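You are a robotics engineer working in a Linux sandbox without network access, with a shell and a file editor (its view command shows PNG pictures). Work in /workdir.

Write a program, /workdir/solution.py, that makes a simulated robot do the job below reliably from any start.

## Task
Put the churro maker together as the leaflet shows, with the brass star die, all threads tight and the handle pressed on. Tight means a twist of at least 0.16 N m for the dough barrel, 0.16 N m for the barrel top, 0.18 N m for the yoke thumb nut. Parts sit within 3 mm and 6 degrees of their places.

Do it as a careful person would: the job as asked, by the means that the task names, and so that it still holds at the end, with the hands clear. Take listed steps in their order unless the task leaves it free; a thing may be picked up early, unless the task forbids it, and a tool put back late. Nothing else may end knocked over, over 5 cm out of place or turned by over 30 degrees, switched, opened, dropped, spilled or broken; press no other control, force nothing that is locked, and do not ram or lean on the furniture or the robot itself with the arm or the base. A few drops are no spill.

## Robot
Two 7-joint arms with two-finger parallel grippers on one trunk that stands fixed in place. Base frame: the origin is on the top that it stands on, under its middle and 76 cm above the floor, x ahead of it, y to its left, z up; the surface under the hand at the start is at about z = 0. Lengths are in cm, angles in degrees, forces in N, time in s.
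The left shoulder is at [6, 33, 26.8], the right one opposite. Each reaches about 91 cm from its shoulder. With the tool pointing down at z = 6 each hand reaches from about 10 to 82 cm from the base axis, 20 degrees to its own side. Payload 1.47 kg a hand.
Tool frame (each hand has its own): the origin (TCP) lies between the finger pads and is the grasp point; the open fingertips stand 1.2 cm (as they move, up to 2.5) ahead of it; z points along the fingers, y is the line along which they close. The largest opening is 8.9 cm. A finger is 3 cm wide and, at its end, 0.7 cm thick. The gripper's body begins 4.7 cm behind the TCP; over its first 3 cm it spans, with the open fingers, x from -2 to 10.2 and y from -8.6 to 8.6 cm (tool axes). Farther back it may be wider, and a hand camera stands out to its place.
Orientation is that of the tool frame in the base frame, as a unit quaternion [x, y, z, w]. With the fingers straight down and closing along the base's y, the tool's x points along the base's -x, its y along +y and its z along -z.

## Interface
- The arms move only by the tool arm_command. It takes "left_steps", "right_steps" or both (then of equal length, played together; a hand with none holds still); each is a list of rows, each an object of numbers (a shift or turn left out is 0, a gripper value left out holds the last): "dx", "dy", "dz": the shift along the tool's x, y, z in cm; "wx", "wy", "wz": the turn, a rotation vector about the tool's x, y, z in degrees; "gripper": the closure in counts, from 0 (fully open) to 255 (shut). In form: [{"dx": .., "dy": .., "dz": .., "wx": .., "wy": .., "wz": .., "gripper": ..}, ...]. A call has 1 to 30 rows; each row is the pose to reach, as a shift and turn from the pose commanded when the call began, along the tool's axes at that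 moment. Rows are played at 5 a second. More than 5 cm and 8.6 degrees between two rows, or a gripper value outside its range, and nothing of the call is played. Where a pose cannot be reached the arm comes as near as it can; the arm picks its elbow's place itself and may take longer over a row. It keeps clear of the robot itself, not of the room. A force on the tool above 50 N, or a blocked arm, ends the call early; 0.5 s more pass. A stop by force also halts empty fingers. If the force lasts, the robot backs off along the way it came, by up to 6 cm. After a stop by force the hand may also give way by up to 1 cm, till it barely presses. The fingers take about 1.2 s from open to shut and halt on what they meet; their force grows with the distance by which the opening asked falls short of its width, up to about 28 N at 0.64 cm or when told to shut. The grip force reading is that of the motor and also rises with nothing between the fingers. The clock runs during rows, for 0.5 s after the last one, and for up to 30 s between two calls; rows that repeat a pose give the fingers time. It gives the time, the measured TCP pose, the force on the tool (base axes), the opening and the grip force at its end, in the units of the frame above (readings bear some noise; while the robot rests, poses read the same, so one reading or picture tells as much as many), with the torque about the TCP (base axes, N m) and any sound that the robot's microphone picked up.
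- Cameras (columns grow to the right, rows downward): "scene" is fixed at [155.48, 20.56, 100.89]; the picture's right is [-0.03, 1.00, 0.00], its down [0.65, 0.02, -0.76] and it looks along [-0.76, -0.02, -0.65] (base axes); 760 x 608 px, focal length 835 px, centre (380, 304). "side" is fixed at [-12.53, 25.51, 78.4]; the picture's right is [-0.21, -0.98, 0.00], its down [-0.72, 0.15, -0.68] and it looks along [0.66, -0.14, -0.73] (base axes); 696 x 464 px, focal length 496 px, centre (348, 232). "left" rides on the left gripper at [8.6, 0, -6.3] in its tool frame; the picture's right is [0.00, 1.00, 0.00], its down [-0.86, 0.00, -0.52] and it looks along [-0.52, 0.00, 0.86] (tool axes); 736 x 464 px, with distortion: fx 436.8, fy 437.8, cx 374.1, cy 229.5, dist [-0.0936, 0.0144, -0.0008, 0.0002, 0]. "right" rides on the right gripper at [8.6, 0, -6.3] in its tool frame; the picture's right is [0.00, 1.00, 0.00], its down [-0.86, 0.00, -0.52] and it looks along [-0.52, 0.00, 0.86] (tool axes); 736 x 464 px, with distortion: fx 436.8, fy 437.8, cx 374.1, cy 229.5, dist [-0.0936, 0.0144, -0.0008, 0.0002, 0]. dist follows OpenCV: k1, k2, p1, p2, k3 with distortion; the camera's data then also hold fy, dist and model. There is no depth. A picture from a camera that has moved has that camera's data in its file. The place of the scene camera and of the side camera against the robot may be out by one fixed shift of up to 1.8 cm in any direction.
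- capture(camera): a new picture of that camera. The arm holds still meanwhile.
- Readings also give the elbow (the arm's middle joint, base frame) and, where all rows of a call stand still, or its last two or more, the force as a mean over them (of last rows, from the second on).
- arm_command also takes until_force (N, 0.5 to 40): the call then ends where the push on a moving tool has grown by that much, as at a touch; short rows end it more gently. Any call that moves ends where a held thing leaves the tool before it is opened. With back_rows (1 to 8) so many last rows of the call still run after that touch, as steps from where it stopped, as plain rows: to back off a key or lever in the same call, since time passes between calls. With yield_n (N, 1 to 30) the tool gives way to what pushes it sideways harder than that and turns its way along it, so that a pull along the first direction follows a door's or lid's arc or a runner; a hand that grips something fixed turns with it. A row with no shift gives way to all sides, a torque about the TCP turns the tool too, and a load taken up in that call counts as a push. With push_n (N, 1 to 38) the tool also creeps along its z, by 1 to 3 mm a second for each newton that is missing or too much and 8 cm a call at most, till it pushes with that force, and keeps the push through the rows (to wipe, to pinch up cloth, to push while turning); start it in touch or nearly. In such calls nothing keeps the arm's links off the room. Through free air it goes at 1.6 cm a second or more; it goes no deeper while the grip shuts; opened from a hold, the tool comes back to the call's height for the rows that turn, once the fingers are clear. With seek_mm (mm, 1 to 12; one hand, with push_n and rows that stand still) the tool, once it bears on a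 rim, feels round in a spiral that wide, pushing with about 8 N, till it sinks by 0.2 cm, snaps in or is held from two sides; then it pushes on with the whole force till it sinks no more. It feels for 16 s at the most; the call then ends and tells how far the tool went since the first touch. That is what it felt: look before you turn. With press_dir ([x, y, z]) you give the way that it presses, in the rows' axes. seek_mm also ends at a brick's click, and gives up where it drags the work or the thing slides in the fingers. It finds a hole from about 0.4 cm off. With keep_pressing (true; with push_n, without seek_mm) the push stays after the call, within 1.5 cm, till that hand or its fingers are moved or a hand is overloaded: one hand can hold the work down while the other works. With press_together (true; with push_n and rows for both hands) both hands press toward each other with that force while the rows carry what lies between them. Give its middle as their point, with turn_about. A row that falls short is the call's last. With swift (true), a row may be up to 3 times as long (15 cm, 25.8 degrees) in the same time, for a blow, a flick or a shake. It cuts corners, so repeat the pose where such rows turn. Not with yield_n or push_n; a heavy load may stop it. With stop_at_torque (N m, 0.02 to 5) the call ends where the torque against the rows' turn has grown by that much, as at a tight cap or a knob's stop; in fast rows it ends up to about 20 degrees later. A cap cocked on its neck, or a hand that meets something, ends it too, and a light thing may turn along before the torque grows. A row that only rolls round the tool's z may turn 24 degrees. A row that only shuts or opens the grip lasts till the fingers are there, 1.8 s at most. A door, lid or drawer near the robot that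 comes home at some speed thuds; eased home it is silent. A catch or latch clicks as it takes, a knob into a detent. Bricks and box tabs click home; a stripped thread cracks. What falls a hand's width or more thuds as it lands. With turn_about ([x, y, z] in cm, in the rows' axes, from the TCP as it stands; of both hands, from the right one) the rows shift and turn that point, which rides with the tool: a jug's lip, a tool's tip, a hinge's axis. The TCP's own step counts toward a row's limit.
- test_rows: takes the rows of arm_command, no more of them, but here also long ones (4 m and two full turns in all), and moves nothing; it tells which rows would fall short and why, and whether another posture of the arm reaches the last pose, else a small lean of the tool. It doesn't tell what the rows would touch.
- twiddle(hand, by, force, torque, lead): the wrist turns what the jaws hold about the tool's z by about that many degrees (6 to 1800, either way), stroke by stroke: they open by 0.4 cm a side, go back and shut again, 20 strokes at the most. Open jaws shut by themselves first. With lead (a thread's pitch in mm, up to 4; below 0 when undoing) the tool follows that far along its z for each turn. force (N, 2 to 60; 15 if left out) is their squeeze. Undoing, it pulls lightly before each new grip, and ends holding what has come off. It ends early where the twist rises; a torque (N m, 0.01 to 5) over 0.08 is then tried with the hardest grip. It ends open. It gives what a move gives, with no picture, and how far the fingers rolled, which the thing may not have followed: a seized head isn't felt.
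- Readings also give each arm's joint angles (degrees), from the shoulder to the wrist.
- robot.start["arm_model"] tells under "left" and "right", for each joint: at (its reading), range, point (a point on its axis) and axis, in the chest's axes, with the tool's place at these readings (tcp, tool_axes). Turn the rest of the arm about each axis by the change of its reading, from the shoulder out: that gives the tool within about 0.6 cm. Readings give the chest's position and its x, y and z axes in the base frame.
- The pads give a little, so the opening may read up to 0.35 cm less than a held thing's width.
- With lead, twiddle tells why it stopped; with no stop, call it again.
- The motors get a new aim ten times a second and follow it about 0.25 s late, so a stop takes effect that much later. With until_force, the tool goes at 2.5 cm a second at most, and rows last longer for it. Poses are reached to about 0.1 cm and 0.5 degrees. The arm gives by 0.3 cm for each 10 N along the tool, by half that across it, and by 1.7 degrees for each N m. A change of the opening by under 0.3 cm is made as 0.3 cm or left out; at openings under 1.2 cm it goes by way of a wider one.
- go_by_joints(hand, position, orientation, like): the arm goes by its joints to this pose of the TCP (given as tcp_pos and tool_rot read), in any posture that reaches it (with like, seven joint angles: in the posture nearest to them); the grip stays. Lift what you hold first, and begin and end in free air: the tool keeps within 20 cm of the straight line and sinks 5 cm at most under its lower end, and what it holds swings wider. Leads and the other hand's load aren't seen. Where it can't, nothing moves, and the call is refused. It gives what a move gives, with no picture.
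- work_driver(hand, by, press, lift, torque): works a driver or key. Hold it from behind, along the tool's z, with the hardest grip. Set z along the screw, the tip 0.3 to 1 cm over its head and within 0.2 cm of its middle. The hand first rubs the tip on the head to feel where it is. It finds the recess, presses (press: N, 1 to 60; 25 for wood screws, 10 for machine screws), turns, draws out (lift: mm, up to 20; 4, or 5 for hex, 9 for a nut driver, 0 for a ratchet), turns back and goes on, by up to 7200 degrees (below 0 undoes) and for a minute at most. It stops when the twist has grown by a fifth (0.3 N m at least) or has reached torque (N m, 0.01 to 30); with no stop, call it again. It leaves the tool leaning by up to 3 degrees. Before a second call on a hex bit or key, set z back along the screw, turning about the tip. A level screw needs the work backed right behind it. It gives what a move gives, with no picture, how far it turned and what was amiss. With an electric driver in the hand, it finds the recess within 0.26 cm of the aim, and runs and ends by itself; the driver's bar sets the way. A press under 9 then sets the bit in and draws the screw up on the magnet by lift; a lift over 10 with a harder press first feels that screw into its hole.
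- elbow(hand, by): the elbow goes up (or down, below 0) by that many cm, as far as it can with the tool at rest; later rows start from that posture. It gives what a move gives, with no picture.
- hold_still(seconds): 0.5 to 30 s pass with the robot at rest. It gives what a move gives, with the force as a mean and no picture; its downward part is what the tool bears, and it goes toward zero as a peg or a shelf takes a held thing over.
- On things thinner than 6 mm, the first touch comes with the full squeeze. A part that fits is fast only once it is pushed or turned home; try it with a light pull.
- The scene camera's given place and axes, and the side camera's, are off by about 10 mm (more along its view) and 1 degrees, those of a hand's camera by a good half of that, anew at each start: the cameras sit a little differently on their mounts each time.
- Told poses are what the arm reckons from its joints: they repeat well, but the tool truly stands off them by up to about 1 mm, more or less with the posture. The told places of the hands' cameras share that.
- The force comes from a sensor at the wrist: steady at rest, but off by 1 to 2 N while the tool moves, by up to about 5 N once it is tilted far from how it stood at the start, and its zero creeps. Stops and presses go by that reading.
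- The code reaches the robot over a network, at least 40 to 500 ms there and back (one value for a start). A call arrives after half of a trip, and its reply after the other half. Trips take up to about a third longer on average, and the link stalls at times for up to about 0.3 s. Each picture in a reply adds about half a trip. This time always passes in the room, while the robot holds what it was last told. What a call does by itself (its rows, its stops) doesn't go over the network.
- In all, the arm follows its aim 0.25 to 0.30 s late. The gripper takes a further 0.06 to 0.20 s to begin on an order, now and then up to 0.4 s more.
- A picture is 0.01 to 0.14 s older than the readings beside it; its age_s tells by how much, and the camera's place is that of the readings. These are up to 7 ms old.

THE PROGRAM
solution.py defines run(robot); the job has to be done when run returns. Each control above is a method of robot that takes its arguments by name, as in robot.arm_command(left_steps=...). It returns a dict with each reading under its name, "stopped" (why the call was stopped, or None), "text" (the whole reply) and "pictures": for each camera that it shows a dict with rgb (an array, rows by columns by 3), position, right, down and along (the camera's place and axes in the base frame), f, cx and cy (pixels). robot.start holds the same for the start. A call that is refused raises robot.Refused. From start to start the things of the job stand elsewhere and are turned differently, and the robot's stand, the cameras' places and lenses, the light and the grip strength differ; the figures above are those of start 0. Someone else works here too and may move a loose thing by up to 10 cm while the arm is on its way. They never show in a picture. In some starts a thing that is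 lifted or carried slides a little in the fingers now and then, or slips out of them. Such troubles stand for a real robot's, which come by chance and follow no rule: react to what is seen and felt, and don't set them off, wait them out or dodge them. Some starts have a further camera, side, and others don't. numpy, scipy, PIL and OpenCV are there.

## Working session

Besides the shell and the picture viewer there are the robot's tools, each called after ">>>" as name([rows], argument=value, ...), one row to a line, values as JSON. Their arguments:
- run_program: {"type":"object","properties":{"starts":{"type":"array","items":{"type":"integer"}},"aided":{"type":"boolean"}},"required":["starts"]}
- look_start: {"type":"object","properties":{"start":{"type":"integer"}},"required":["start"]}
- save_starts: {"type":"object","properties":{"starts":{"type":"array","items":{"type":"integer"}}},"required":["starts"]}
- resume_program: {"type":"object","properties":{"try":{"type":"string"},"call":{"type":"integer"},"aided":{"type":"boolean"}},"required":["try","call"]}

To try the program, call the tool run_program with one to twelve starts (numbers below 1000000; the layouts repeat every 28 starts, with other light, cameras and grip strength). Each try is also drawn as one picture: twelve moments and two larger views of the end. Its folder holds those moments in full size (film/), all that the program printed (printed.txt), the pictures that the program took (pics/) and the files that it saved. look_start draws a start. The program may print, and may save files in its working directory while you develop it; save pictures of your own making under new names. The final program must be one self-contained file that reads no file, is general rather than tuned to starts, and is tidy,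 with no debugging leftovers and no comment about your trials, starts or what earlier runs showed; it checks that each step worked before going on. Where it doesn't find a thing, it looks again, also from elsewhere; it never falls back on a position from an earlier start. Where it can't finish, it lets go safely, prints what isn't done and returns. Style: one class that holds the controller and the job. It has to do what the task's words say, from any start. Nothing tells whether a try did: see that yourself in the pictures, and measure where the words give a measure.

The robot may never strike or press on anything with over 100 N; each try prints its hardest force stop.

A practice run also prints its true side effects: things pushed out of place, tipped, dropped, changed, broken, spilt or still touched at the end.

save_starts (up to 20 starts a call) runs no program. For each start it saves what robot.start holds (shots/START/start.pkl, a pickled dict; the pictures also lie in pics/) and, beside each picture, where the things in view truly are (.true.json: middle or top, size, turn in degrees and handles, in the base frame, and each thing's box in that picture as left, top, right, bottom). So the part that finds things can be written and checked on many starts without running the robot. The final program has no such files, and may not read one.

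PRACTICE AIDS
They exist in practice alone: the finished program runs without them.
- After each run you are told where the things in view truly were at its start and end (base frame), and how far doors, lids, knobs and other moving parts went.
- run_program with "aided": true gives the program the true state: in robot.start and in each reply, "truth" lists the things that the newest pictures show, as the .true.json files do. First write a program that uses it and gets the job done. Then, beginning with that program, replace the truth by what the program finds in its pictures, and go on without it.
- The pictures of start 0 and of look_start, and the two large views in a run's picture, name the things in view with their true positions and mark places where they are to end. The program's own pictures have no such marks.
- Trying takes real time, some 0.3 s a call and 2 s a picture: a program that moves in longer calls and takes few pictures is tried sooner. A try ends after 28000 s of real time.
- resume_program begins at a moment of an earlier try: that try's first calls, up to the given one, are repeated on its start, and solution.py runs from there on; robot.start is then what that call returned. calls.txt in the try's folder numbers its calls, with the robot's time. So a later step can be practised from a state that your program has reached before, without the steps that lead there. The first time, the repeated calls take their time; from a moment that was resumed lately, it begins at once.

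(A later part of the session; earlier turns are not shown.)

```bash
cd /workdir; cat src/c_robot.py src/f_motion.py
```

```text
# ---------------------------------------------------------------- the robot's own shape

FULL_OPENING = 8.9
CAMERA = shift([8.6, 0, -6.3]) @ turn(-31.1 * Y) @ turn(90 * Z)    # in the tool frame
POINT_DOWN = turn(180 * X)
JOINT_STEP = np.array([1.5, 1.5, 2, 2, 3, 3, 7])    # each moves some part of the hand by about 1.5 cm
# Balls that fill the right arm as it points straight up: the joint they ride on, x, y, z from it, radius.
SHOULDER_BALLS = np.array([(1, 0, y, z, 5.4) for y, z in ((9.5, 0), (9.5, 5), (9.5, 10), (8.5, 15))])
ARM_BALLS = np.array([
    (1, 0, 0.5, 15.5, 5), (1, 0, 0, 21, 4.8), (2, 2.5, 0, -4, 5), (2, 5.2, 0, 0, 5.1), (3, 0, -6.5, 0, 5.1),
    (3, -3.5, -7.5, 5, 4.7), (3, -7, -6.5, 11, 4.7), (3, -7.7, 0, 13, 4.6), (4, 0, 0, -16, 4.3),
    (4, 0, -0.5, -11.5, 4.3), (4, 0, -5, -11, 4.3), (4, 0, -5.5, -5.5, 4.3), (4, 0, -5, 0, 4.5),
    (5, 0, 0.5, 0, 4.6), (5, -4, 0, 0, 4.5), (5, -7.6, 0, -0.5, 4.6), (5, -7.6, 0, 4.5, 4.5)])


def tip_ahead(opening):
    """How far the fingertips stand ahead of the TCP: they swing on links 5.5 cm long."""
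    return np.sqrt(5.5 ** 2 - (opening / 2 - 0.9) ** 2) - 3.0


def finger_solid(opening):
    """The fingers, a little oversize, as they hide things from the hand's camera."""
    half, tip = opening / 2, tip_ahead(opening)
    blocks = [(1.7, -0.12, 0.85, tip - 4.2, tip + 0.15), (1.2, 0.0, 1.5, tip - 4.2, tip - 0.3),
              (2.0, 0.1, 2.1, tip - 6.0, tip - 3.7), (1.3, 1.0, 4.2, tip - 9.0, tip - 4.2)]
    return bare_solid(boxes=[box((-x, x), sorted((s * (half + a), s * (half + b))), (z0, z1), DARK)
                             for x, a, b, z0, z1 in blocks for s in (-1, 1)])


@lru_cache(maxsize=None)
def gripper_balls(opening):
    """Balls (x, y, z, radius) in the tool frame that fill the gripper and its camera."""
    half, tip = opening / 2, tip_ahead(opening)
    side = [(x, half + 0.33, tip - z, 0.33)
            for x, z in product((-1.25, -0.62, 0, 0.62, 1.25), (0.3, 1.0, 1.8, 2.7, 3.6))]
    side += [(x, half + 0.75, tip - z, 0.5) for x, z in product((-0.45, 0.45), (1.1, 2.0, 2.9))]
    side += [(x, half + 1.1 + k * (0.9 - half), tip - 4.6 - k * (tip + 3), 0.8)
             for x, k in product((-1.05, 0, 1.05), (0, 0.25, 0.5))]
    side += [(0, half + 2.4, tip - 5.9, 1.2), (0, half / 2 + 5.2, -6.8, 1.3), (0, 5.5, -8.8, 1.6)]
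    side += [(0, 1.0, -6.6, 2.0), (0, 3.0, -6.7, 2.1), (0, 2.3, -9.5, 3.1), (0, 1.2, -13, 3.9)]
    side += [(8.9, 0.9, -7.2, 1.8), (9.9, 0.7, -8.8, 1.9)]
    middle = [(7.2, 0, -9.8, 1.3), (5.0, 0, -11, 1.4), (-4.2, 0, -9.8, 2.2), (-4.2, 0, -12, 2.2)]
    return np.array(side + [(x, -y, z, r) for x, y, z, r in side] + middle)


def tool_gaps(tools, balls, obstacles):
    """The room around balls that ride on the tool, for each of very many tool poses."""
    return np.concatenate([clearance(apply(some, balls[:, :3]), balls[:, 3], obstacles)
                           for some in np.array_split(tools, len(tools) // 500 + 1)])


def make_arm(model, chest):
    axis = unit(np.array(model["axis"], float))
    return Record(at=np.array(model["at"], float), limits=np.array(model["range"], float).T, axis=axis,
                  side=np.sign(axis[0, 2]),    # the left arm mirrors the right
                  cross=np.array([np.cross(np.eye(3), a) for a in axis]),
                  point=np.vstack([model["point"], model["tcp"]]) + chest,
                  tool=np.array(model["tool_axes"], float).T)


def forward(arm, joints):
    """Tool poses, joint places and joint axes for a stack of postures."""
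    count = len(joints)
    angles = np.radians(joints - arm.at)[:, :, None, None]
    turns = np.eye(3) + np.sin(angles) * arm.cross + (1 - np.cos(angles)) * (arm.cross @ arm.cross)
    points, axes = np.empty((count, 7, 3)), np.empty((count, 7, 3))
    rotation, place = np.eye(3), arm.point[0]
    for i in range(7):
        points[:, i], axes[:, i] = place, rotation @ arm.axis[i]
        rotation = rotation @ turns[:, i]
        place = place + rotation @ (arm.point[i + 1] - arm.point[i])
    tools = np.tile(np.eye(4), (count, 1, 1))
    tools[:, :3, :3], tools[:, :3, 3] = rotation @ arm.tool, place
    return tools, points, axes


def solve(arm, tools):
    """Postures with the elbow up for a stack of tool poses, and which of them reach."""
    offset = tools[:, :3, 3] - 20 * tools[:, :3, 2] - arm.point[0]
    joints = np.tile([0.0, 10, 0, 100, 0, 60, 0], (len(tools), 1))
    joints[:, 0] = heading(offset) * arm.side
    low, high = arm.limits + [[6], [-6]]
    low[[1, 2, 3, 4, 6]] = -42, -50, 28, -120, -1e4    # the upper arm never leans far back
    high[[2, 4, 6]] = 50, 120, 1e4
    ease = np.array([1, 1, 0.3, 1, 0.8, 1, 2])
    now, _, axes = forward(arm, joints)
    joints[:, 6] = np.degrees(np.arctan2((np.cross(now[:, :3, 0], tools[:, :3, 0]) * axes[:, 6]).sum(1)
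                                         + (np.cross(now[:, :3, 1], tools[:, :3, 1]) * axes[:, 6]).sum(1),
                                         (now[:, :3, :2] * tools[:, :3, :2]).sum((1, 2))))
    for step in range(26):
        if step < 18:
            joints[:, [2, 4]] *= 0.75
        now, points, axes = forward(arm, joints)
        error = np.c_[(tools - now)[:, :3, 3] / 20,
                      np.radians(turn_of(tools[:, :3, :3] @ now[:, :3, :3].transpose(0, 2, 1)))]
        rates = np.concatenate([np.cross(axes, now[:, None, :3, 3] - points) / 20, axes], 2) * ease[:, None]
        gram = rates.transpose(0, 2, 1) @ rates + 1e-3 * np.eye(6)
        change = np.degrees(rates @ np.linalg.solve(gram, error[..., None]))[..., 0] * ease
        change *= 30 / np.maximum(abs(change).max(1, keepdims=True), 30)
        joints = np.clip(joints + change, low, high)
    joints[:, 6] = wrap(joints[:, 6])
    return joints, (norm(error) < 0.005) & (abs(joints[:, 6]) < 166)


def link_balls(arm, joints, balls):
    """Centres and radii of balls that ride on the arm's links."""
    _, points, axes = forward(arm, joints)
    link, (x, y, z) = balls[:, 0].astype(int), balls[:, 1:4].T[..., None]
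    across, along = axes[:, link | 1], axes[:, (link + 1) & ~1] * arm.side
    return points[:, link] + x * np.cross(across, along) + y * arm.side * across + z * along, balls[:, 4]


def body_balls(arm, joints, riders):
    """Centres and radii of balls that fill the arm, with riders: balls given in the tool frame."""
    balls = np.vstack([(0, 0, -19, 4.3), *riders])
    centres, radii = link_balls(arm, joints, ARM_BALLS)
    return np.concatenate([apply(forward(arm, joints)[0], balls[:, :3]), centres], 1), np.r_[balls[:, 3], radii]


def awkwardness(joints):
    """A cost for a stretched or folded arm and for a twisted, straight or wound-up wrist."""
    return (ramp(joints[:, 3], 60, 30) + ramp(joints[:, 3], 155, 175) + ramp(joints[:, 1], -25, -45)
            + abs(joints[:, 4]) / 90 + ramp(joints[:, 5], 25, 0) + ramp(abs(joints[:, 6]), 130, 170))


def make_row(values=(), opening=None):
    row = dict(zip(("dx", "dy", "dz", "wx", "wy", "wz"), map(float, values)))
    if opening is not None:
        row["gripper"] = float(255 * ramp(opening, FULL_OPENING, 0))
    return row



# ---------------------------------------------------------------- grasps

SPARE = 1.2    # how much wider than a part the fingers open
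SPINS = 24
FINE_PLACES = list(product((0, -1, 1), (0.5, *np.linspace(0, 1, 12))))


@lru_cache(maxsize=2)
def grasps_of(name):
    """Tool poses in a part's frame and their costs, by band, lean, fine place and spin about its axis."""
    leans = np.arange(-165, 181, 15)
    spins = np.array([turn(a * Z) for a in np.arange(SPINS) * 360 / SPINS])
    poses = np.empty((len(BANDS[name]), len(leans), len(FINE_PLACES), SPINS, 4, 4))
    costs = np.full(poses.shape[:4], np.inf)
    for index in np.ndindex(poses.shape[:3]):
        grip, lean, (aside, share) = BANDS[name][index[0]], leans[index[1]], FINE_PLACES[index[2]]
        length, tip, reach = grip.top - grip.bottom, tip_ahead(grip.width), 1.4 - 2.5 * grip.margin
        depth = 0.2 - length / 2 + share * (length + 0.3)
        pose = turn(lean * Y) @ POINT_DOWN @ shift([aside * reach, 0, depth - tip])
        poses[index] = spins @ grip.pose @ pose
        x, _, z = apply(inverse(pose), np.linspace(-Z, Z, 30) * length / 2).T
        margin = grip.margin * (0.4 + abs(np.sin(np.radians(lean))))
        covered = length * np.mean(np.minimum(1.5 - abs(x), tip - z) > margin)
        if covered > 0.2:
            cost = 0.15 * abs(aside) + 1.5 * ramp(covered, min(0.9 * length, 2.2), 0.2) ** 2 + 0.1 * share
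            costs[index][::1 if grip.is_round else SPINS // 2] = cost
    for grip, pose, cost in zip(BANDS[name], poses, costs):
        usable, balls = np.isfinite(cost), gripper_balls(grip.width)
        gaps = tool_gaps(pose[usable], balls + (balls[:, 3:] > 1) * [0, 0, 0, 0.3], [(KINDS[name].solid, np.eye(4))])
        cost[usable] += np.where(gaps < -0.05, np.inf, 0)
    return poses, costs


def unsteadiness(name):
    """A cost for the grasps in which a part swings between the pads as it is pushed onto its seat."""
    off_centre = np.array([grip.pose[0, 3] != 0 for grip in BANDS[name]])
    return 3.0 * (off_centre[:, None, None, None] | (tilt_of(grasps_of(name)[0]) < 160))


def settlings(thing, step):
    """How a part may move as the fingers shut: not at all, or, a bar that lies rolled, onto its nearest face."""
    roll = 0 if step.is_round else wrap(heading(thing.pose[2, 2:0:-1]), 90)
    return [np.eye(4), turned(np.eye(4), -roll * X, thing.kind.solid.centre)][:1 + (abs(roll) > 8)]


def standoff(solid, grasp):
    """The shift back along the tool that takes the fingertips clear of a part."""
    x, _, z = apply(inverse(grasp), solid.cloud).T
    return shift(-max(4.5 - z[abs(x) < 4].min(initial=0), 5.5) * Z)

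# ---------------------------------------------------------------- the controller and the job

HANDS = ("left", "right")
PARKED = {"left": 0, "right": -60}    # where an idle arm faces
TABLE = make_solid(boxes=[box((-200, 200), (-200, 200), (-50, 0), DARK)], step=50)
POLE = make_solid([tube(0, 5.5, 0, 8, DARK), tube(0, 2.5, 8, 100, DARK, -1)],
                  [box((-12, 8), (-4, 4), (8, 13), DARK)], step=5)
ARM_FOOT = make_solid([tube(0, 6.5, 0, 1.5, WHITE), tube(0, 5.0, 1.5, 19, WHITE)], step=5)
IDLE_ARM = make_solid([tube(0, 10, 19, 40, WHITE)],
                      [box((-12, 6), (-17, 17), (21, 45), WHITE), box((-18, 42), (-9, 9), (38, 85), WHITE)], step=10)
UNSEEN_HEIGHT = 26.0    # nothing on the table stands taller than the leaflet
LIFT = 2.5
PRESS = 40    # N, for the handle
ATTEMPTS = 14
# Where to feel for a seat, as shifts between the fingers (x) and across them (y), where it is less sure.
PROBES = np.array(sorted(disc(0 * Z, 0.2, 0.06), key=lambda probe: norm(probe * [1.7, 1, 0]))[:17])


class ChurroAssembler:
    def __init__(self, robot):
        self.robot = robot
        self.mishaps = RuntimeError, robot.Refused    # those after which it tries again
        self.state = robot.start
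        chest = np.array(robot.start["chest position"])
        self.arms = {hand: make_arm(robot.start["arm_model"][hand], chest) for hand in HANDS}
        self.mounts = {}
        self.hand = "left"
        self.things = []
        self.fixtures = [(POLE, np.eye(4))] + [(ARM_FOOT, shift(arm.point[0] * FLAT)) for arm in self.arms.values()]
        self.stand = None
        self.held = None
        self.last_done = None
        self.way_back = None
        self.sounds = []
        self.unseen_height = UNSEEN_HEIGHT

    # ------------------------------------------------------------ readings and plain moves

    @property
    def other_hand(self):
        return HANDS[self.hand == HANDS[0]]

    @property
    def arm(self):
        return self.arms[self.hand]

    @property
    def tool(self):
        pose = shift(self.reading("tcp_pos"))
        pose[:3, :3] = Rotation.from_quat(self.reading("tool_rot")).as_matrix()
        return pose

    def reading(self, name):
        return np.array(self.state[f"{self.hand}_{name}"], float)

    def command(self, control, **arguments):
        """Calls a control and tells why it stopped early, if it did."""
        self.state = getattr(self.robot, control)(**arguments)
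        stopped = self.state["stopped"] or ""
        self.sounds += [line for line in self.state["text"].splitlines() if "heard" in line]
        if self.held and ("left the tool" in stopped or self.reading("opening") < self.held.opening - 0.35):
            self.note_slip()
        return stopped

    def note_slip(self):
        held, thing = self.held, self.held.thing
        thing.pose = fallen(thing.kind.solid, self.tool @ held.pose, self.obstacles())
        thing.lost, self.held = True, None
        raise RuntimeError(f"the {thing.kind.name} slipped out of the fingers")

    def play(self, rows, **options):
        return self.command("arm_command", **{f"{self.hand}_steps": rows}, **options)

    def glide(self, target, step=2.0, opening=None, **options):
        """Moves the tool along a straight line, step cm to the row."""
        while True:
            change = inverse(self.tool) @ target
            values = np.r_[change[:3, 3], turn_of(change)]
            count = int(max(norm(values[:3]) / step, norm(values[3:]) / 7)) + 1
            rows = [make_row(values * (i + 1) / count, opening) for i in range(count)]
            stopped = self.play(rows[:30], **options)
            if stopped or count <= 30:
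                return stopped

    def set_opening(self, opening):
        self.play([make_row(opening=opening)])

    def look(self):
        """A view from the working hand's camera, once that has come to rest."""
        expected = (self.tool @ CAMERA)[:3, 3]
        for _ in range(3):
            picture = self.robot.capture(camera=self.hand)["pictures"][self.hand]
            if norm(picture["position"] - expected) < 0.3:
                break
            self.command("hold_still", seconds=0.5)
            expected = np.array(picture["position"])
        fingers = [(finger_solid(self.reading("opening")), self.tool)]
        if self.held:
            fingers.append((self.held.thing.kind.solid, self.tool @ self.held.pose))
        return make_view(picture, self.mounts.get(self.hand), fingers)

    # ------------------------------------------------------------ ways that keep clear

    def obstacles(self, without=None):
        parked = shift(self.arms[self.other_hand].point[0] * FLAT) @ turn(PARKED[self.other_hand] * Z)
        return [(TABLE, shift(self.unseen_height * Z)), (IDLE_ARM, parked)] + self.solids(without)

    def solids(self, without=None):
        """The things that rest somewhere known, as (solid, pose) pairs."""
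        return self.fixtures + [(thing.kind.hull, thing.pose) for thing in self.things
                                if not (thing is without or thing.lost or self.held and thing is self.held.thing)]

    def gaps(self, joints):
        """The room left around the arm, its hand and what that holds, in each of these postures."""
        riders = [gripper_balls(round(float(self.reading("opening")), 1))]
        if self.held:
            riders.append(np.insert(apply(self.held.pose, self.held.thing.kind.solid.filling), 3, 0.2, axis=1))
        return clearance(*body_balls(self.arm, joints, riders), self.obstacles())

    def strain(self, joints):
        """A cost for awkward postures, and for those that bring the shoulder's housing near something."""
        gaps = clearance(*link_balls(self.arm, joints, SHOULDER_BALLS), self.solids())
        return np.where(gaps < -1.5, np.inf, awkwardness(joints) + 8 * ramp(gaps, 1, -1.5))

    def ease_of(self, tools, room):
        """Postures for tool poses, and a cost for each that is endless where it can't be taken."""
        joints, usable = solve(self.arm, tools)
        usable[usable] = self.gaps(joints[usable]) > room
        return joints, np.where(usable, self.strain(joints), np.inf)

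    def raised(self, tool, heights):
        """Postures above a tool pose, drawn in toward the shoulder or out from it where they must be."""
        inward = unit((self.arm.point[0] - tool[:3, 3]) * FLAT)
        draws = (0, 2, -2, 5, -5, 9, -9, 14)
        poses = [shift(max(z - tool[2, 3], 0) * Z + draw * inward) @ tool for z, draw in product(heights, draws)]
        joints, reached = solve(self.arm, np.array(poses))
        return [each[ok][0] if ok.any() else None
                for each, ok in zip(joints.reshape(len(heights), -1, 7), reached.reshape(len(heights), -1))]

    def ways(self, ends):
        """Chains of postures between two tool poses: straight, ever higher, then turning somewhere aside."""
        yield []
        heights = np.arange(ends[:, 2, 3].min() + 3, 46, 3.5)
        ups, downs = (self.raised(end, heights) for end in ends)
        for up, down in zip(ups, downs):
            yield from ([up], [down], [up, down])
        middle = ends[:, :3, 3].mean(0)
        for hub in sorted(disc(middle, 24, 8), key=lambda point: norm(point - middle)):
            for z, up, down in list(zip(heights, ups, downs))[::2]:
                turning, reached = solve(self.arm, np.array([shift(hub + z * Z - end[:3, 3]) @ end for end in ends]))
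                if reached.all():
                    yield [up, *turning, down]

    def way_to(self, goal):
        """The first chain of postures to goal that keeps well clear of everything, or else the clearest."""
        start = self.reading("joint angles")
        ends = forward(self.arm, np.array([start, goal]))[0]
        end_gaps = self.gaps(np.array([start, goal]))
        best, most, enough = None, 0.6, 2.7 if self.held else 1.7
        for way in (via + [goal] for via in self.ways(ends) if all(posture is not None for posture in via)):
            if most > enough or best and len(way) > 3 >= len(best):
                break
            joints = np.vstack([np.linspace(a, b, int((abs(b - a) / JOINT_STEP).max()) + 2)
                                for a, b in zip([start] + way, way)])
            places = forward(self.arm, joints)[0][:, None, :3, 3]
            gaps = self.gaps(joints)
            excused = (end_gaps - 0.15 + 0.1 * norm(places - ends[:, :3, 3])).min(1)    # the ends may be tight
            room = gaps[gaps < excused].min(initial=np.inf)
            if room > most:
                best, most = way, room
        if best is None:
            raise RuntimeError("there is no clear way")
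        return best

    def swing(self, goal, splits=2):
        start = self.reading("joint angles")
        if abs(goal - start).max() < 0.5:
            return
        tool = forward(self.arm, goal[None])[0][0]
        try:
            stopped = self.command("go_by_joints", hand=self.hand, position=tool[:3, 3].tolist(), like=goal.tolist(),
                                   orientation=Rotation.from_matrix(tool[:3, :3]).as_quat().tolist())
        except self.robot.Refused:
            if not splits:
                raise
            self.swing((start + goal) / 2, splits - 1)
            return self.swing(goal, splits - 1)
        if stopped:
            raise RuntimeError(f"a move was stopped: {stopped}")

    def travel(self, target):
        joints, reached = solve(self.arm, target[None])
        if not reached[0]:
            raise RuntimeError("a pose is out of reach")
        for posture in self.way_to(joints[0]):
            self.swing(posture)

    def travel_to_any(self, tools, costs):
        """Goes to the cheapest of these tool poses to which a way is clear; tells which that was."""
        for index in np.argsort(costs)[:min(np.isfinite(costs).sum(), 6)]:
            try:
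                way = self.way_to(solve(self.arm, tools[[index]])[0][0])
            except RuntimeError:
                continue
            with suppress(self.robot.Refused):
                for posture in way:
                    self.swing(posture)
                return index
        return None

    def effort(self, joints):
        """A cost for the way to each posture."""
        return (abs(joints - self.reading("joint angles")) / JOINT_STEP).max(1) / 60

    def park(self):
        """Takes the working hand up and aside."""
        facing = turn(PARKED[self.hand] * Z)
        roll = turn(np.clip(self.reading("joint angles")[6], -140, 140) * self.arm.side * Z)
        self.travel(shift(self.arm.point[0] * FLAT) @ facing @ shift([30, 0, 40]) @ POINT_DOWN @ roll)

    def use_hand(self, hand):
        if hand != self.hand:
            self.park()
            self.hand = hand
        if hand not in self.mounts:
            self.calibrate_closely(self.calibrate())
```

```bash
cd /workdir; cat src/h_carry.py
```

```text
    # ------------------------------------------------------------ choosing a grasp

    def grasp_costs(self, thing, pose, rise):
        """What it costs to have each grasp on a part in this pose, and to lift it by rise."""
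        name = thing.kind.name
        tools, usable = pose @ grasps_of(name)[0], np.isfinite(grasps_of(name)[1])
        lean, slant = 180 - tilt_of(tools), abs(90 - angle_between(tools[..., :3, 1], Z))
        costs = np.where(usable & (lean < 62) & (slant < 28), 0.7 * (lean / 45) ** 2 + lean / 150 + slant / 30, np.inf)
        obstacles = self.obstacles(thing)
        tried = np.isfinite(costs).any(2)
        middle, reach = tools[:, :, 0][tried], np.zeros(tried.shape)
        for stop in (middle @ shift(1.2 * Z), middle @ shift(-7 * Z), shift((rise + 1) * Z) @ middle):
            joints, reached = solve(self.arm, stop)
            gaps = clearance(*body_balls(self.arm, joints, []), obstacles)
            reach[tried] += np.where(reached & (gaps > 0.5), self.strain(joints) / 4 + ramp(gaps, 3, 0) / 4, np.inf)
        joints, reached = solve(self.arm, shift(15 * Z) @ middle)
        reach[tried] += 2.5 * (reached & (self.gaps(joints) < 1))    # no room to come from above
        costs += reach[:, :, None]
        for grip, tool, cost in zip(BANDS[name], tools, costs):
            wide, shut = gripper_balls(grip.width + SPARE), gripper_balls(grip.width)
            body = wide[wide[:, 3] > 1] + [0, 0, 0, 0.5]
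            balls = np.vstack([wide[wide[:, 3] <= 1], shut[shut[:, 2] > 1.5], body, body - [0, 0, 5, 0]])
            tried = np.isfinite(cost)
            gaps = tool_gaps(tool[tried], balls, obstacles)
            lever = norm(pose[:2, :3] @ (grip.pose[:3, 3] - thing.kind.solid.centre))
            cost[tried] += np.where(gaps < -0.06, np.inf, 0.8 * ramp(gaps, 0.35, -0.05) ** 2 + lever / 8)
        return costs

    def free_spots(self, thing, count):
        """Clear, flat places for a part that suit the left arm, the handiest first."""
        points = disc(self.stand.pose[:3, 3], 45, 1.5)
        foot = min(norm(thing.kind.solid.cloud[:, :2]).max() + 1, 5)
        boards = [(BOARD, board.pose) for board in self.named("board")]
        supports = [pose[:2, 3] for _, pose in self.solids(thing)]
        usable = Delaunay(supports).find_simplex(points[:, :2]) >= 0    # the table is under all of these
        for _, pose in boards:
            beyond = (abs(apply(inverse(pose), points)[:, :2]) - BOARD.boxes[0, 3:5]).max(1)
            usable = np.where(beyond < -foot - 1, True, usable & (beyond > foot))
            points[beyond < 0, 2] = BOARD_TOP
        others = [pair for pair in self.solids(thing) if pair[0] is not BOARD]
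        room = clearance(points[:, None] + [[0, 0, 1], [0, 0, 8]], foot, others)
        away = norm((points - self.arms["left"].point[0]) * FLAT)
        costs = np.where(usable & (room > 0.5), norm(points - thing.pose[:3, 3]) / 40 - room / 4
                         + 2 * ramp(abs(away - 50), 10, 22) - 0.5 * points[:, 2], np.inf)
        spots = []
        while len(spots) < count and np.isfinite(costs).any():
            spots.append(points[costs.argmin()])
            costs[norm(points - spots[-1]) < 9] = np.inf
        return spots

    def free_poses(self, thing, turns, count=3):
        """Poses, on so many free spots, in which a part would lie clear of all else."""
        solid, others = thing.kind.solid, self.solids(thing)
        poses = [rest_pose(solid, rest, spot) for spot, rest in product(self.free_spots(thing, count), turns)]
        return [pose for pose in poses if clearance(apply(pose, solid.filling)[None] + Z, 0.8, others)[0] > 0]

    def goals_for(self, thing, step):
        """Where a part may be taken: to its seat, or to where it can be gripped anew."""
        yield Record(pose=self.seat(step, (step.rest + step.inside) / 2), cost=0.0, is_seat=True)
        for pose in self.free_poses(thing, rests(UPRIGHT if step.is_round else (0 * X, 180, 45))):
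            yield Record(pose=pose, cost=1.0, is_seat=False)
        for pose in self.free_poses(thing, rests((90 * Y, 360, 60))) if tilt_of(thing.pose) > 70 else ():
            yield Record(pose=pose, cost=3.0, is_seat=False)

    def plan(self, thing, step, aside=False):
        """The best hand, grasp and goal for a part; the cost is endless if there is none."""
        grasps, grasp_costs = grasps_of(step.name)
        folds = SPINS if step.is_round else 2    # how many spins look alike
        shape = grasp_costs.shape[:3] + (folds, -1)
        best = Record(cost=np.inf, hand=self.hand)
        for hand, (settled, settle) in product(HANDS, enumerate(settlings(thing, step))):
            handicap = 1.2 * (hand == "right") + 0.3 * thing.troubles[hand] + settled
            if handicap >= best.cost:
                continue
            planner, pose = copy(self), thing.pose @ settle
            planner.hand = hand
            taking = handicap + grasp_costs + planner.grasp_costs(thing, pose, LIFT)
            for miss in thing.misses:
                taking += 0.7 * (abs(pose @ grasps - miss).max((-1, -2)) < 0.45)
            for goal in self.goals_for(thing, step):
                if taking.min() + goal.cost >= best.cost:
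                    break
                putting = planner.grasp_costs(thing, goal.pose, step.hover - step.rest if goal.is_seat else LIFT)
                putting = (putting + goal.is_seat * unsteadiness(step.name)).reshape(shape)
                if goal.is_seat:
                    seating = grasp_costs.reshape(shape) + putting.min(3, keepdims=True)
                else:
                    goal.cost += min((seating + putting if tilt_of(goal.pose) > 45 else seating).min(), 10)
                costs = goal.cost + taking.reshape(shape) + putting.min(3, keepdims=True)
                if costs.min() < best.cost and not (goal.is_seat and (aside or settled)):
                    *index, fold, spin = np.unravel_index(costs.argmin(), costs.shape)
                    last_fold = putting[tuple(index)][:, spin].argmin()
                    best = Record(cost=costs.min(), hand=hand, grip=BANDS[step.name][index[0]], goal=goal,
                                  grasp=grasps.reshape(-1, 4, 4)[costs.argmin()], settle=settle,
                                  spin=turn((last_fold - fold) * 360 / folds * Z))
        return best

    # ------------------------------------------------------------ taking and putting

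    def seat(self, step, height):
        return self.stand.pose @ shift([step.x, 0, height])

    def feel_to(self, target, step=0.15, force=4):
        """Moves slowly toward a tool pose till the hand meets something; tells how far short it stays."""
        self.glide(target, step, until_force=force)
        return norm((target - self.tool)[:3, 3])

    def reach_for(self, thing, grasp, grip):
        """Brings the open fingers around a part, after a last look at it."""
        solid, back = thing.kind.solid, standoff(thing.kind.solid, grasp)
        self.travel(thing.pose @ grasp @ back)
        sureness, pose = best_fit(solid, [(thing.pose, [0.08, 0.08, 0.01, 0.02, 0.02, 1])], [self.look()],
                                  self.solids(thing))
        if sureness < 0.12:
            raise RuntimeError(f"the {thing.kind.name} isn't where it was")
        thing.pose = pose
        self.glide(pose @ grasp @ back @ shift(Z), 0.3, grip.width + SPARE)
        self.way_back = pose @ grasp @ back
        if self.feel_to(pose @ grasp, 0.35) > 0.25:
            thing.misses.append(pose @ grasp)
            raise RuntimeError(f"the fingers met something on the way to the {thing.kind.name}")

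    def shut_on(self, grip):
        """Shuts the fingers, and tells whether they hold something of the right width."""
        self.set_opening(grip.width - 1)
        return -0.5 < self.reading("opening") - grip.width < 0.3 + 0.3 * (not grip.is_round)

    def pick(self, thing, step, plan):
        grip = plan.grip
        deeper = shift(-0.08 * (grip.margin == 0) * Z)    # a pinch goes right down to what the part lies on
        self.reach_for(thing, deeper @ plan.settle @ plan.grasp, grip)
        if not self.shut_on(grip):
            thing.misses.append(self.tool)
            raise RuntimeError(f"the fingers didn't get the {step.name}")
        rise = max(step.hover - thing.pose[2, 3], LIFT) if norm((thing.pose - self.seat(step, 0))[:2, 3]) < 1 else LIFT
        taken = inverse(self.tool) @ thing.pose @ plan.settle
        self.held = Record(thing=thing, grip=grip, taken=taken, pose=taken,
                           opening=min(self.reading("opening"), grip.width))
        self.way_back, thing.fast = None, False
        if self.glide(shift(rise * Z) @ self.tool, 0.5, until_force=15):
            self.release()
            raise RuntimeError(f"the {step.name} is caught on something")

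    def check_held(self):
        """Looks at the part in the fingers, and gives that view."""
        view = self.look()
        if not self.refit_held(view):
            raise RuntimeError(f"the {self.held.thing.kind.name} has turned in the fingers")
        return view

    def refit_held(self, view):
        """Measures how the part sits in the fingers, where it may have slid; tells whether it is seen."""
        held, solid = self.held, self.held.thing.kind.solid
        local = copy(view)
        local.told, local.fingers = inverse(self.tool) @ view.told, [(view.fingers[0][0], np.eye(4))]
        down = -self.tool[2, :3]
        slides = np.arange(0.7, (held.grip.bottom - held.grip.top) * down @ held.taken[:3, 2], 0.35)
        guesses = [(held.pose, [0.1, 0.05, 0.02, 0.2, 0.5, 2])]
        guesses += [(shift(slide * down) @ turned(held.taken, swing * Y, 1.5 * Z), [0.5, 0.05, 0.5, 0.5, 10, 5])
                    for slide, swing in [*product((0, 0.35), (0, 8, -8, 17, -17)), *product(slides, [0])]]
        _, pose = best_fit(solid, guesses, [local], favour=1.12)
        seen = agreement(solid, pose, local, blur=1.5)[1] > LIKELY    # by its edges alone: it may glare
        if seen:
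            held.pose = pose
        return seen

    def release(self):
        held, self.held = self.held, None
        held.thing.pose = self.tool @ held.pose
        self.way_back = self.tool @ standoff(held.thing.kind.solid, inverse(held.pose))
        self.back_off(held.grip.width + SPARE)

    def back_off(self, opening):
        self.set_opening(opening)
        if self.way_back is not None:
            self.glide(self.way_back, 1.0)
        self.way_back = None

    def put_down(self, pose):
        """Sets the held part down in this pose."""
        self.travel(shift(LIFT * Z) @ pose @ inverse(self.held.pose))
        self.refit_held(self.look())
        target = pose @ inverse(self.held.pose)
        self.glide(shift((LIFT - 0.5) * Z) @ target)
        self.feel_to(shift(-2 * Z) @ target, force=3)
        self.release()

    def line_up(self, step, spin):
        """Holds the part over its seat and measures both; gives the seat's pose as seen from there."""
        hover = self.seat(step, step.hover) @ spin @ inverse(self.held.pose)
        self.travel(hover)
        views = [self.check_held()]
        asides = np.array([apply(turn(a * Z), 6 * X) + Z for a in range(0, 360, 30)])
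        tools = np.array([shift(aside) @ hover for aside in asides])
        mouth = disc(self.seat(step, 0)[:3, 3], 2.5, 0.8) + (step.rim - 0.2) * Z
        costs = 0.1 * self.ease_of(tools, 1.0)[1] - [sees(views[0], mouth - aside).mean() for aside in asides]
        if self.travel_to_any(tools, costs) is not None:
            views.append(self.look())
        if not self.refit_stand(views) and self.is_in_sight(self.stand, views):
            self.locate(self.stand)
        seat, mate = self.seat(step, 0), self.named(step.mate)[0]
        if mate is not self.stand:
            pose = mate.pose
            if self.is_in_sight(mate, views):
                pose = refine(mate.kind.solid, pose, views, [0.1, 0.1, 0.01, 0.02, 0.02, 0.5], (6, 4, 3, 2, 2),
                              self.solids(mate))
            seat[:2, 3] = apply(pose, mate.kind.solid.height * Z)[:2]
        return seat @ spin

    def insert(self, step, spin):
        """Lowers the held part onto its mate; where it only bears on the rim, it feels around."""
        for _ in range(2):
            seat = self.line_up(step, spin)
            self.travel(shift(step.hover * Z) @ seat @ inverse(self.held.pose))
            self.check_held()
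            aim = seat @ inverse(self.held.pose)
            height, lowest = step.hover - 0.2, step.rest - 0.8
            for probe in apply(turn(heading(aim[:, 1]) * Z), PROBES):
                self.glide(shift(probe + height * Z) @ aim)
                for _ in range(3):
                    short = self.feel_to(shift(probe + lowest * Z) @ aim)
                    sunk, height = height - lowest - short, lowest + short
                    if height < step.inside:
                        return True
                    if sunk < 0.5 or height > step.rim:
                        break
                height += 0.25
                self.glide(shift(probe + height * Z) @ aim)
            self.glide(shift((step.hover - height) * Z) @ self.tool, 0.5, until_force=15)
        return False

    def carry(self, thing, step, aside=False):
        """Takes a part to its seat, or to where it can be gripped better."""
        plan = self.plan(thing, step, aside)
        if plan.hand != self.hand:
            self.use_hand(plan.hand)
            self.locate(thing)
            plan = self.plan(thing, step, aside)
            self.use_hand(plan.hand)
        if np.isinf(plan.cost):
            if aside or not self.make_room(thing, step):
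                thing.lost = True
                raise RuntimeError(f"the {step.name} can't be gripped where it seems to lie")
            return
        self.pick(thing, step, plan)
        if not plan.goal.is_seat:
            return self.put_down(plan.goal.pose @ plan.spin)
        thing.offers += 1
        self.sounds.clear()
        if not self.insert(step, plan.spin):
            raise RuntimeError(f"the {step.name} didn't go onto the {step.mate}")
        self.release()

    def make_room(self, thing, step):
        """Takes away a loose part that keeps the fingers from this one; tells whether there was one."""
        steps = {each.name: each for each in STEPS}
        loose = [other for other in self.things
                 if other.kind.name in steps and not (other is thing or other.fitted or other.lost)]
        for other in sorted(loose, key=lambda each: norm((each.pose - thing.pose)[:3, 3]))[:3]:
            planner = copy(self)
            planner.things = [each for each in self.things if each is not other]
            if np.isfinite(planner.plan(thing, step).cost):
                self.locate(other)
                self.carry(other, steps[other.kind.name], aside=True)
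                return True
        return False

    def lay_aside(self):
        """Puts the held part down on a free spot, as upright as the arm can, or else where it was taken."""
        thing, grasp = self.held.thing, inverse(self.held.pose)
        as_held = self.tool @ self.held.pose
        as_held[:3, 3] = 0
        for rest in (np.eye(4), as_held):
            poses = np.array(self.free_poses(thing, [turn(a * Z) @ rest for a in range(0, 360, 20)], 5))
            if len(poses):
                joints, costs = self.ease_of(shift(Z) @ poses @ grasp, 0.6)
                if np.isfinite(costs).any():
                    return self.put_down(poses[np.argmin(costs + self.effort(joints))])
        return self.put_down(thing.pose)

    def recover(self):
        """Leaves the hand empty and clear of the things."""
        with suppress(*self.mishaps):
            if self.held:
                self.lay_aside()
        with suppress(*self.mishaps):
            if self.held:
                self.feel_to(shift(-self.tool[2, 3] * Z) @ self.tool, 0.25)
                self.release()
        self.back_off(min(self.reading("opening") + 1 + SPARE, FULL_OPENING))

    # ------------------------------------------------------------ making fast

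    def widest_stroke(self, thing, grasp, grip):
        """The spin of a grasp from which the hand can turn a part farthest, and how far that is."""
        joints, reached = solve(self.arm, np.array([thing.pose @ turn(a * Z) @ grasp for a in (0, 90)]))
        if not reached.any():
            return np.eye(4), 0
        sweep = np.tile(joints[reached][0], (15, 1))
        sweep[:, 6] = np.linspace(-157.5, 157.5, 15) * self.arm.side
        clear = clearance(*body_balls(self.arm, sweep, [gripper_balls(grip.width + SPARE)]), self.obstacles(thing)) > 0.3
        lengths = [np.cumprod(clear[first:]).sum() - 1 for first in range(len(clear))]
        first = forward(self.arm, sweep)[0][np.argmax(lengths)]
        return turn(heading((inverse(thing.pose) @ first)[:, 0]) * Z), max(lengths) // 2 * 45

    def twist(self, angle, pace, pitch=0.0, **options):
        """Rolls the hand about its axis, pace degrees to the row, following a thread of this pitch."""
        angles = np.linspace(0, angle, int(np.ceil(abs(angle) / pace)) + 1)[1:]
        return self.play([make_row([0, 0, pitch * a / 360, 0, 0, a]) for a in angles], **options)

    def is_tight(self, step, idle):
        """Turns on in small steps till the steady twist is well above what the step asks for."""
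        for _ in range(10):
            self.twist(2, 1)
            if self.reading("torque")[2] - idle > step.tight + 0.07:
                return True
        return False

    def screw(self, thing, step):
        """Screws a part down stroke by stroke, slowly at the last, till it is tight."""
        grip = BANDS[step.name][0]
        height = (inverse(self.stand.pose) @ thing.pose)[2, 3]
        tips = max(grip.bottom + 0.4, grip.top - 2) - (height - step.seat)
        grasp = shift((tips + tip_ahead(grip.width)) * Z) @ POINT_DOWN
        thing.pose = levelled(thing.pose)
        spin, stroke = self.widest_stroke(thing, grasp, grip)
        if stroke < 90:
            self.use_hand(self.other_hand)
            raise RuntimeError(f"one hand has no room to turn the {step.name}")
        self.reach_for(thing, spin @ grasp, grip)
        start, idle = self.tool, self.reading("torque")[2]
        first = self.reading("joint angles")[6]
        thread = THREAD_LENGTH if height > step.rest - 0.12 else height - step.seat - 0.1
        easy = thread / step.pitch * 360 - 135
        for done in range(0, int(THREAD_LENGTH / step.pitch * 360) + 540, stroke):
            if not self.shut_on(grip):
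                raise RuntimeError(f"the fingers didn't get the {step.name}")
            angle = 0
            while angle < stroke - 3 and not thing.fast:
                pace = 22.5 if easy - done - angle > 20 else 4.5
                way = min(stroke - angle, 30 * pace, easy - done - angle if pace > 5 else stroke)
                if self.twist(way, pace, step.pitch, stop_at_torque=0.12):
                    easy = 0
                    if abs(self.reading("joint angles")[6] - first) > stroke - 20:
                        break
                    thing.fast = self.is_tight(step, idle)
                angle = max(abs(self.reading("joint angles")[6] - first), angle + 5)
            self.set_opening(grip.width + SPARE)
            if thing.fast:
                thing.pose[2, 3], self.way_back[:3, :3] = step.seat, self.tool[:3, :3]
                return self.back_off(grip.width + SPARE)
            self.twist(-abs(self.reading("joint angles")[6] - first), 23)
            if norm((self.tool - start)[:3, 3]) > 0.25:
                self.glide(start)
        self.back_off(grip.width + SPARE)
        self.locate(thing)
        if (inverse(self.stand.pose) @ thing.pose)[2, 3] > step.rest - 0.15:
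            self.carry(thing, step)

    def centre_on(self, thing, step):
        """Pinches the die's rim from two sides, which nudges the equally wide gasket around its boss."""
        die, grip = self.named(step.mate)[0], BANDS[step.mate][0]
        grasp = shift((grip.top - 0.35 + tip_ahead(grip.width)) * Z) @ POINT_DOWN
        across = heading((inverse(die.pose) @ self.stand.pose)[:, 0])
        for side in (-40, 40):
            grasps = np.array([turn((across + side + half) * Z) @ grasp for half in (0, 180)])
            joints, costs = self.ease_of(shift(5 * Z) @ die.pose @ grasps, 0.5)
            self.reach_for(die, grasps[np.argmin(costs + self.effort(joints))], grip)
            self.shut_on(grip)
            self.back_off(grip.width + SPARE)
        thing.fast = True

    def press_on(self, thing, _):
        """Presses on the handle with the shut fingertips; it is home once it has been heard to snap."""
        middle = shift(apply(thing.pose, (HANDLE.height + tip_ahead(0)) * Z))
        tools = np.array([middle @ turn((heading(thing.pose[:, 0]) + a) * Z) @ POINT_DOWN for a in (0, 180)])
        target = tools[self.ease_of(shift(2 * Z) @ tools, 0.5)[1].argmin()]
        self.set_opening(0)
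        self.travel(shift(2 * Z) @ target)
        self.way_back = self.tool
        self.glide(shift(-1.8 * Z) @ target, 0.1, until_force=PRESS)
        thing.fast = any("snap" in sound or "click" in sound for sound in self.sounds)
        self.back_off(0)

    # ------------------------------------------------------------ the job

    def sits(self, thing, step, height, slack=1.0):
        """Whether a part is over its seat, upright and no higher than this."""
        error = inverse(self.seat(step, height)) @ thing.pose
        aligned = step.is_round or abs(wrap(heading(error[:, 0]), 180)) < 4
        return aligned and -1 < error[2, 3] < 0.2 and max(norm(error[:2, 3]) / 0.25, tilt_of(error) / 4.5) < slack

    def advance(self, step, thing):
        """Looks at a part and does what comes next for it."""
        fasten = self.screw if step.pitch else {"gasket": self.centre_on, "handle": self.press_on}.get(step.name)
        is_gasket = step.name == "gasket"
        if not (self.is_on_stand(thing) or thing.lost):
            self.use_hand(self.plan(thing, step).hand)
        self.locate(thing)
        if (thing.fast or not fasten) and self.sits(thing, step, step.seat + 0.05):
            thing.pose, thing.fitted = shift((step.seat - thing.pose[2, 3]) * Z) @ levelled(thing.pose), True
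        elif thing.fast and not is_gasket:
            raise LookupError(f"the {step.name} is fast, but not in its place")
        elif fasten and not thing.fast and self.sits(thing, step, step.rest + 0.15, 1 + is_gasket):
            fasten(thing, step)
        elif thing.offers and not self.is_on_stand(thing) and self.last_done and not self.last_done[0].pitch:
            thing.offers = 0
            self.do_step(*self.last_done)    # the failed offer may have upset the part below
        else:
            self.carry(thing, step, aside=thing.offers > 1 and self.is_on_stand(thing))

    def do_step(self, step, thing):
        """Works on a part, looking afresh after each action, till it is seen in its place and fast."""
        thing.fitted = False
        for _ in range(ATTEMPTS):
            try:
                self.advance(step, thing)
            except self.mishaps as trouble:
                print(f"Trying again: {trouble}.")
                thing.troubles[self.hand] += 1
                self.recover()
            if thing.fitted:
                self.last_done, thing.offers = (step, thing), 0
                return
        raise LookupError(f"the {step.name} didn't get into its place")

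    def run(self):
        steps = list(STEPS)
        try:
            self.survey()
            while steps:
                step = steps[0]
                parts = [each for each in self.named(step.name) if not each.fitted]
                self.do_step(step, min(parts, key=lambda part: (part.lost, norm((part.pose - self.seat(step, 0))[:3, 3]))))
                print(f"The {steps.pop(0).name} is in place.")
        except (LookupError, *self.mishaps) as trouble:
            print(f"Giving up: {trouble}. Not fitted: {', '.join(step.name for step in steps)}.")
            self.recover()
        with suppress(*self.mishaps):
            self.park()


def run(robot):
    ChurroAssembler(robot).run()
```

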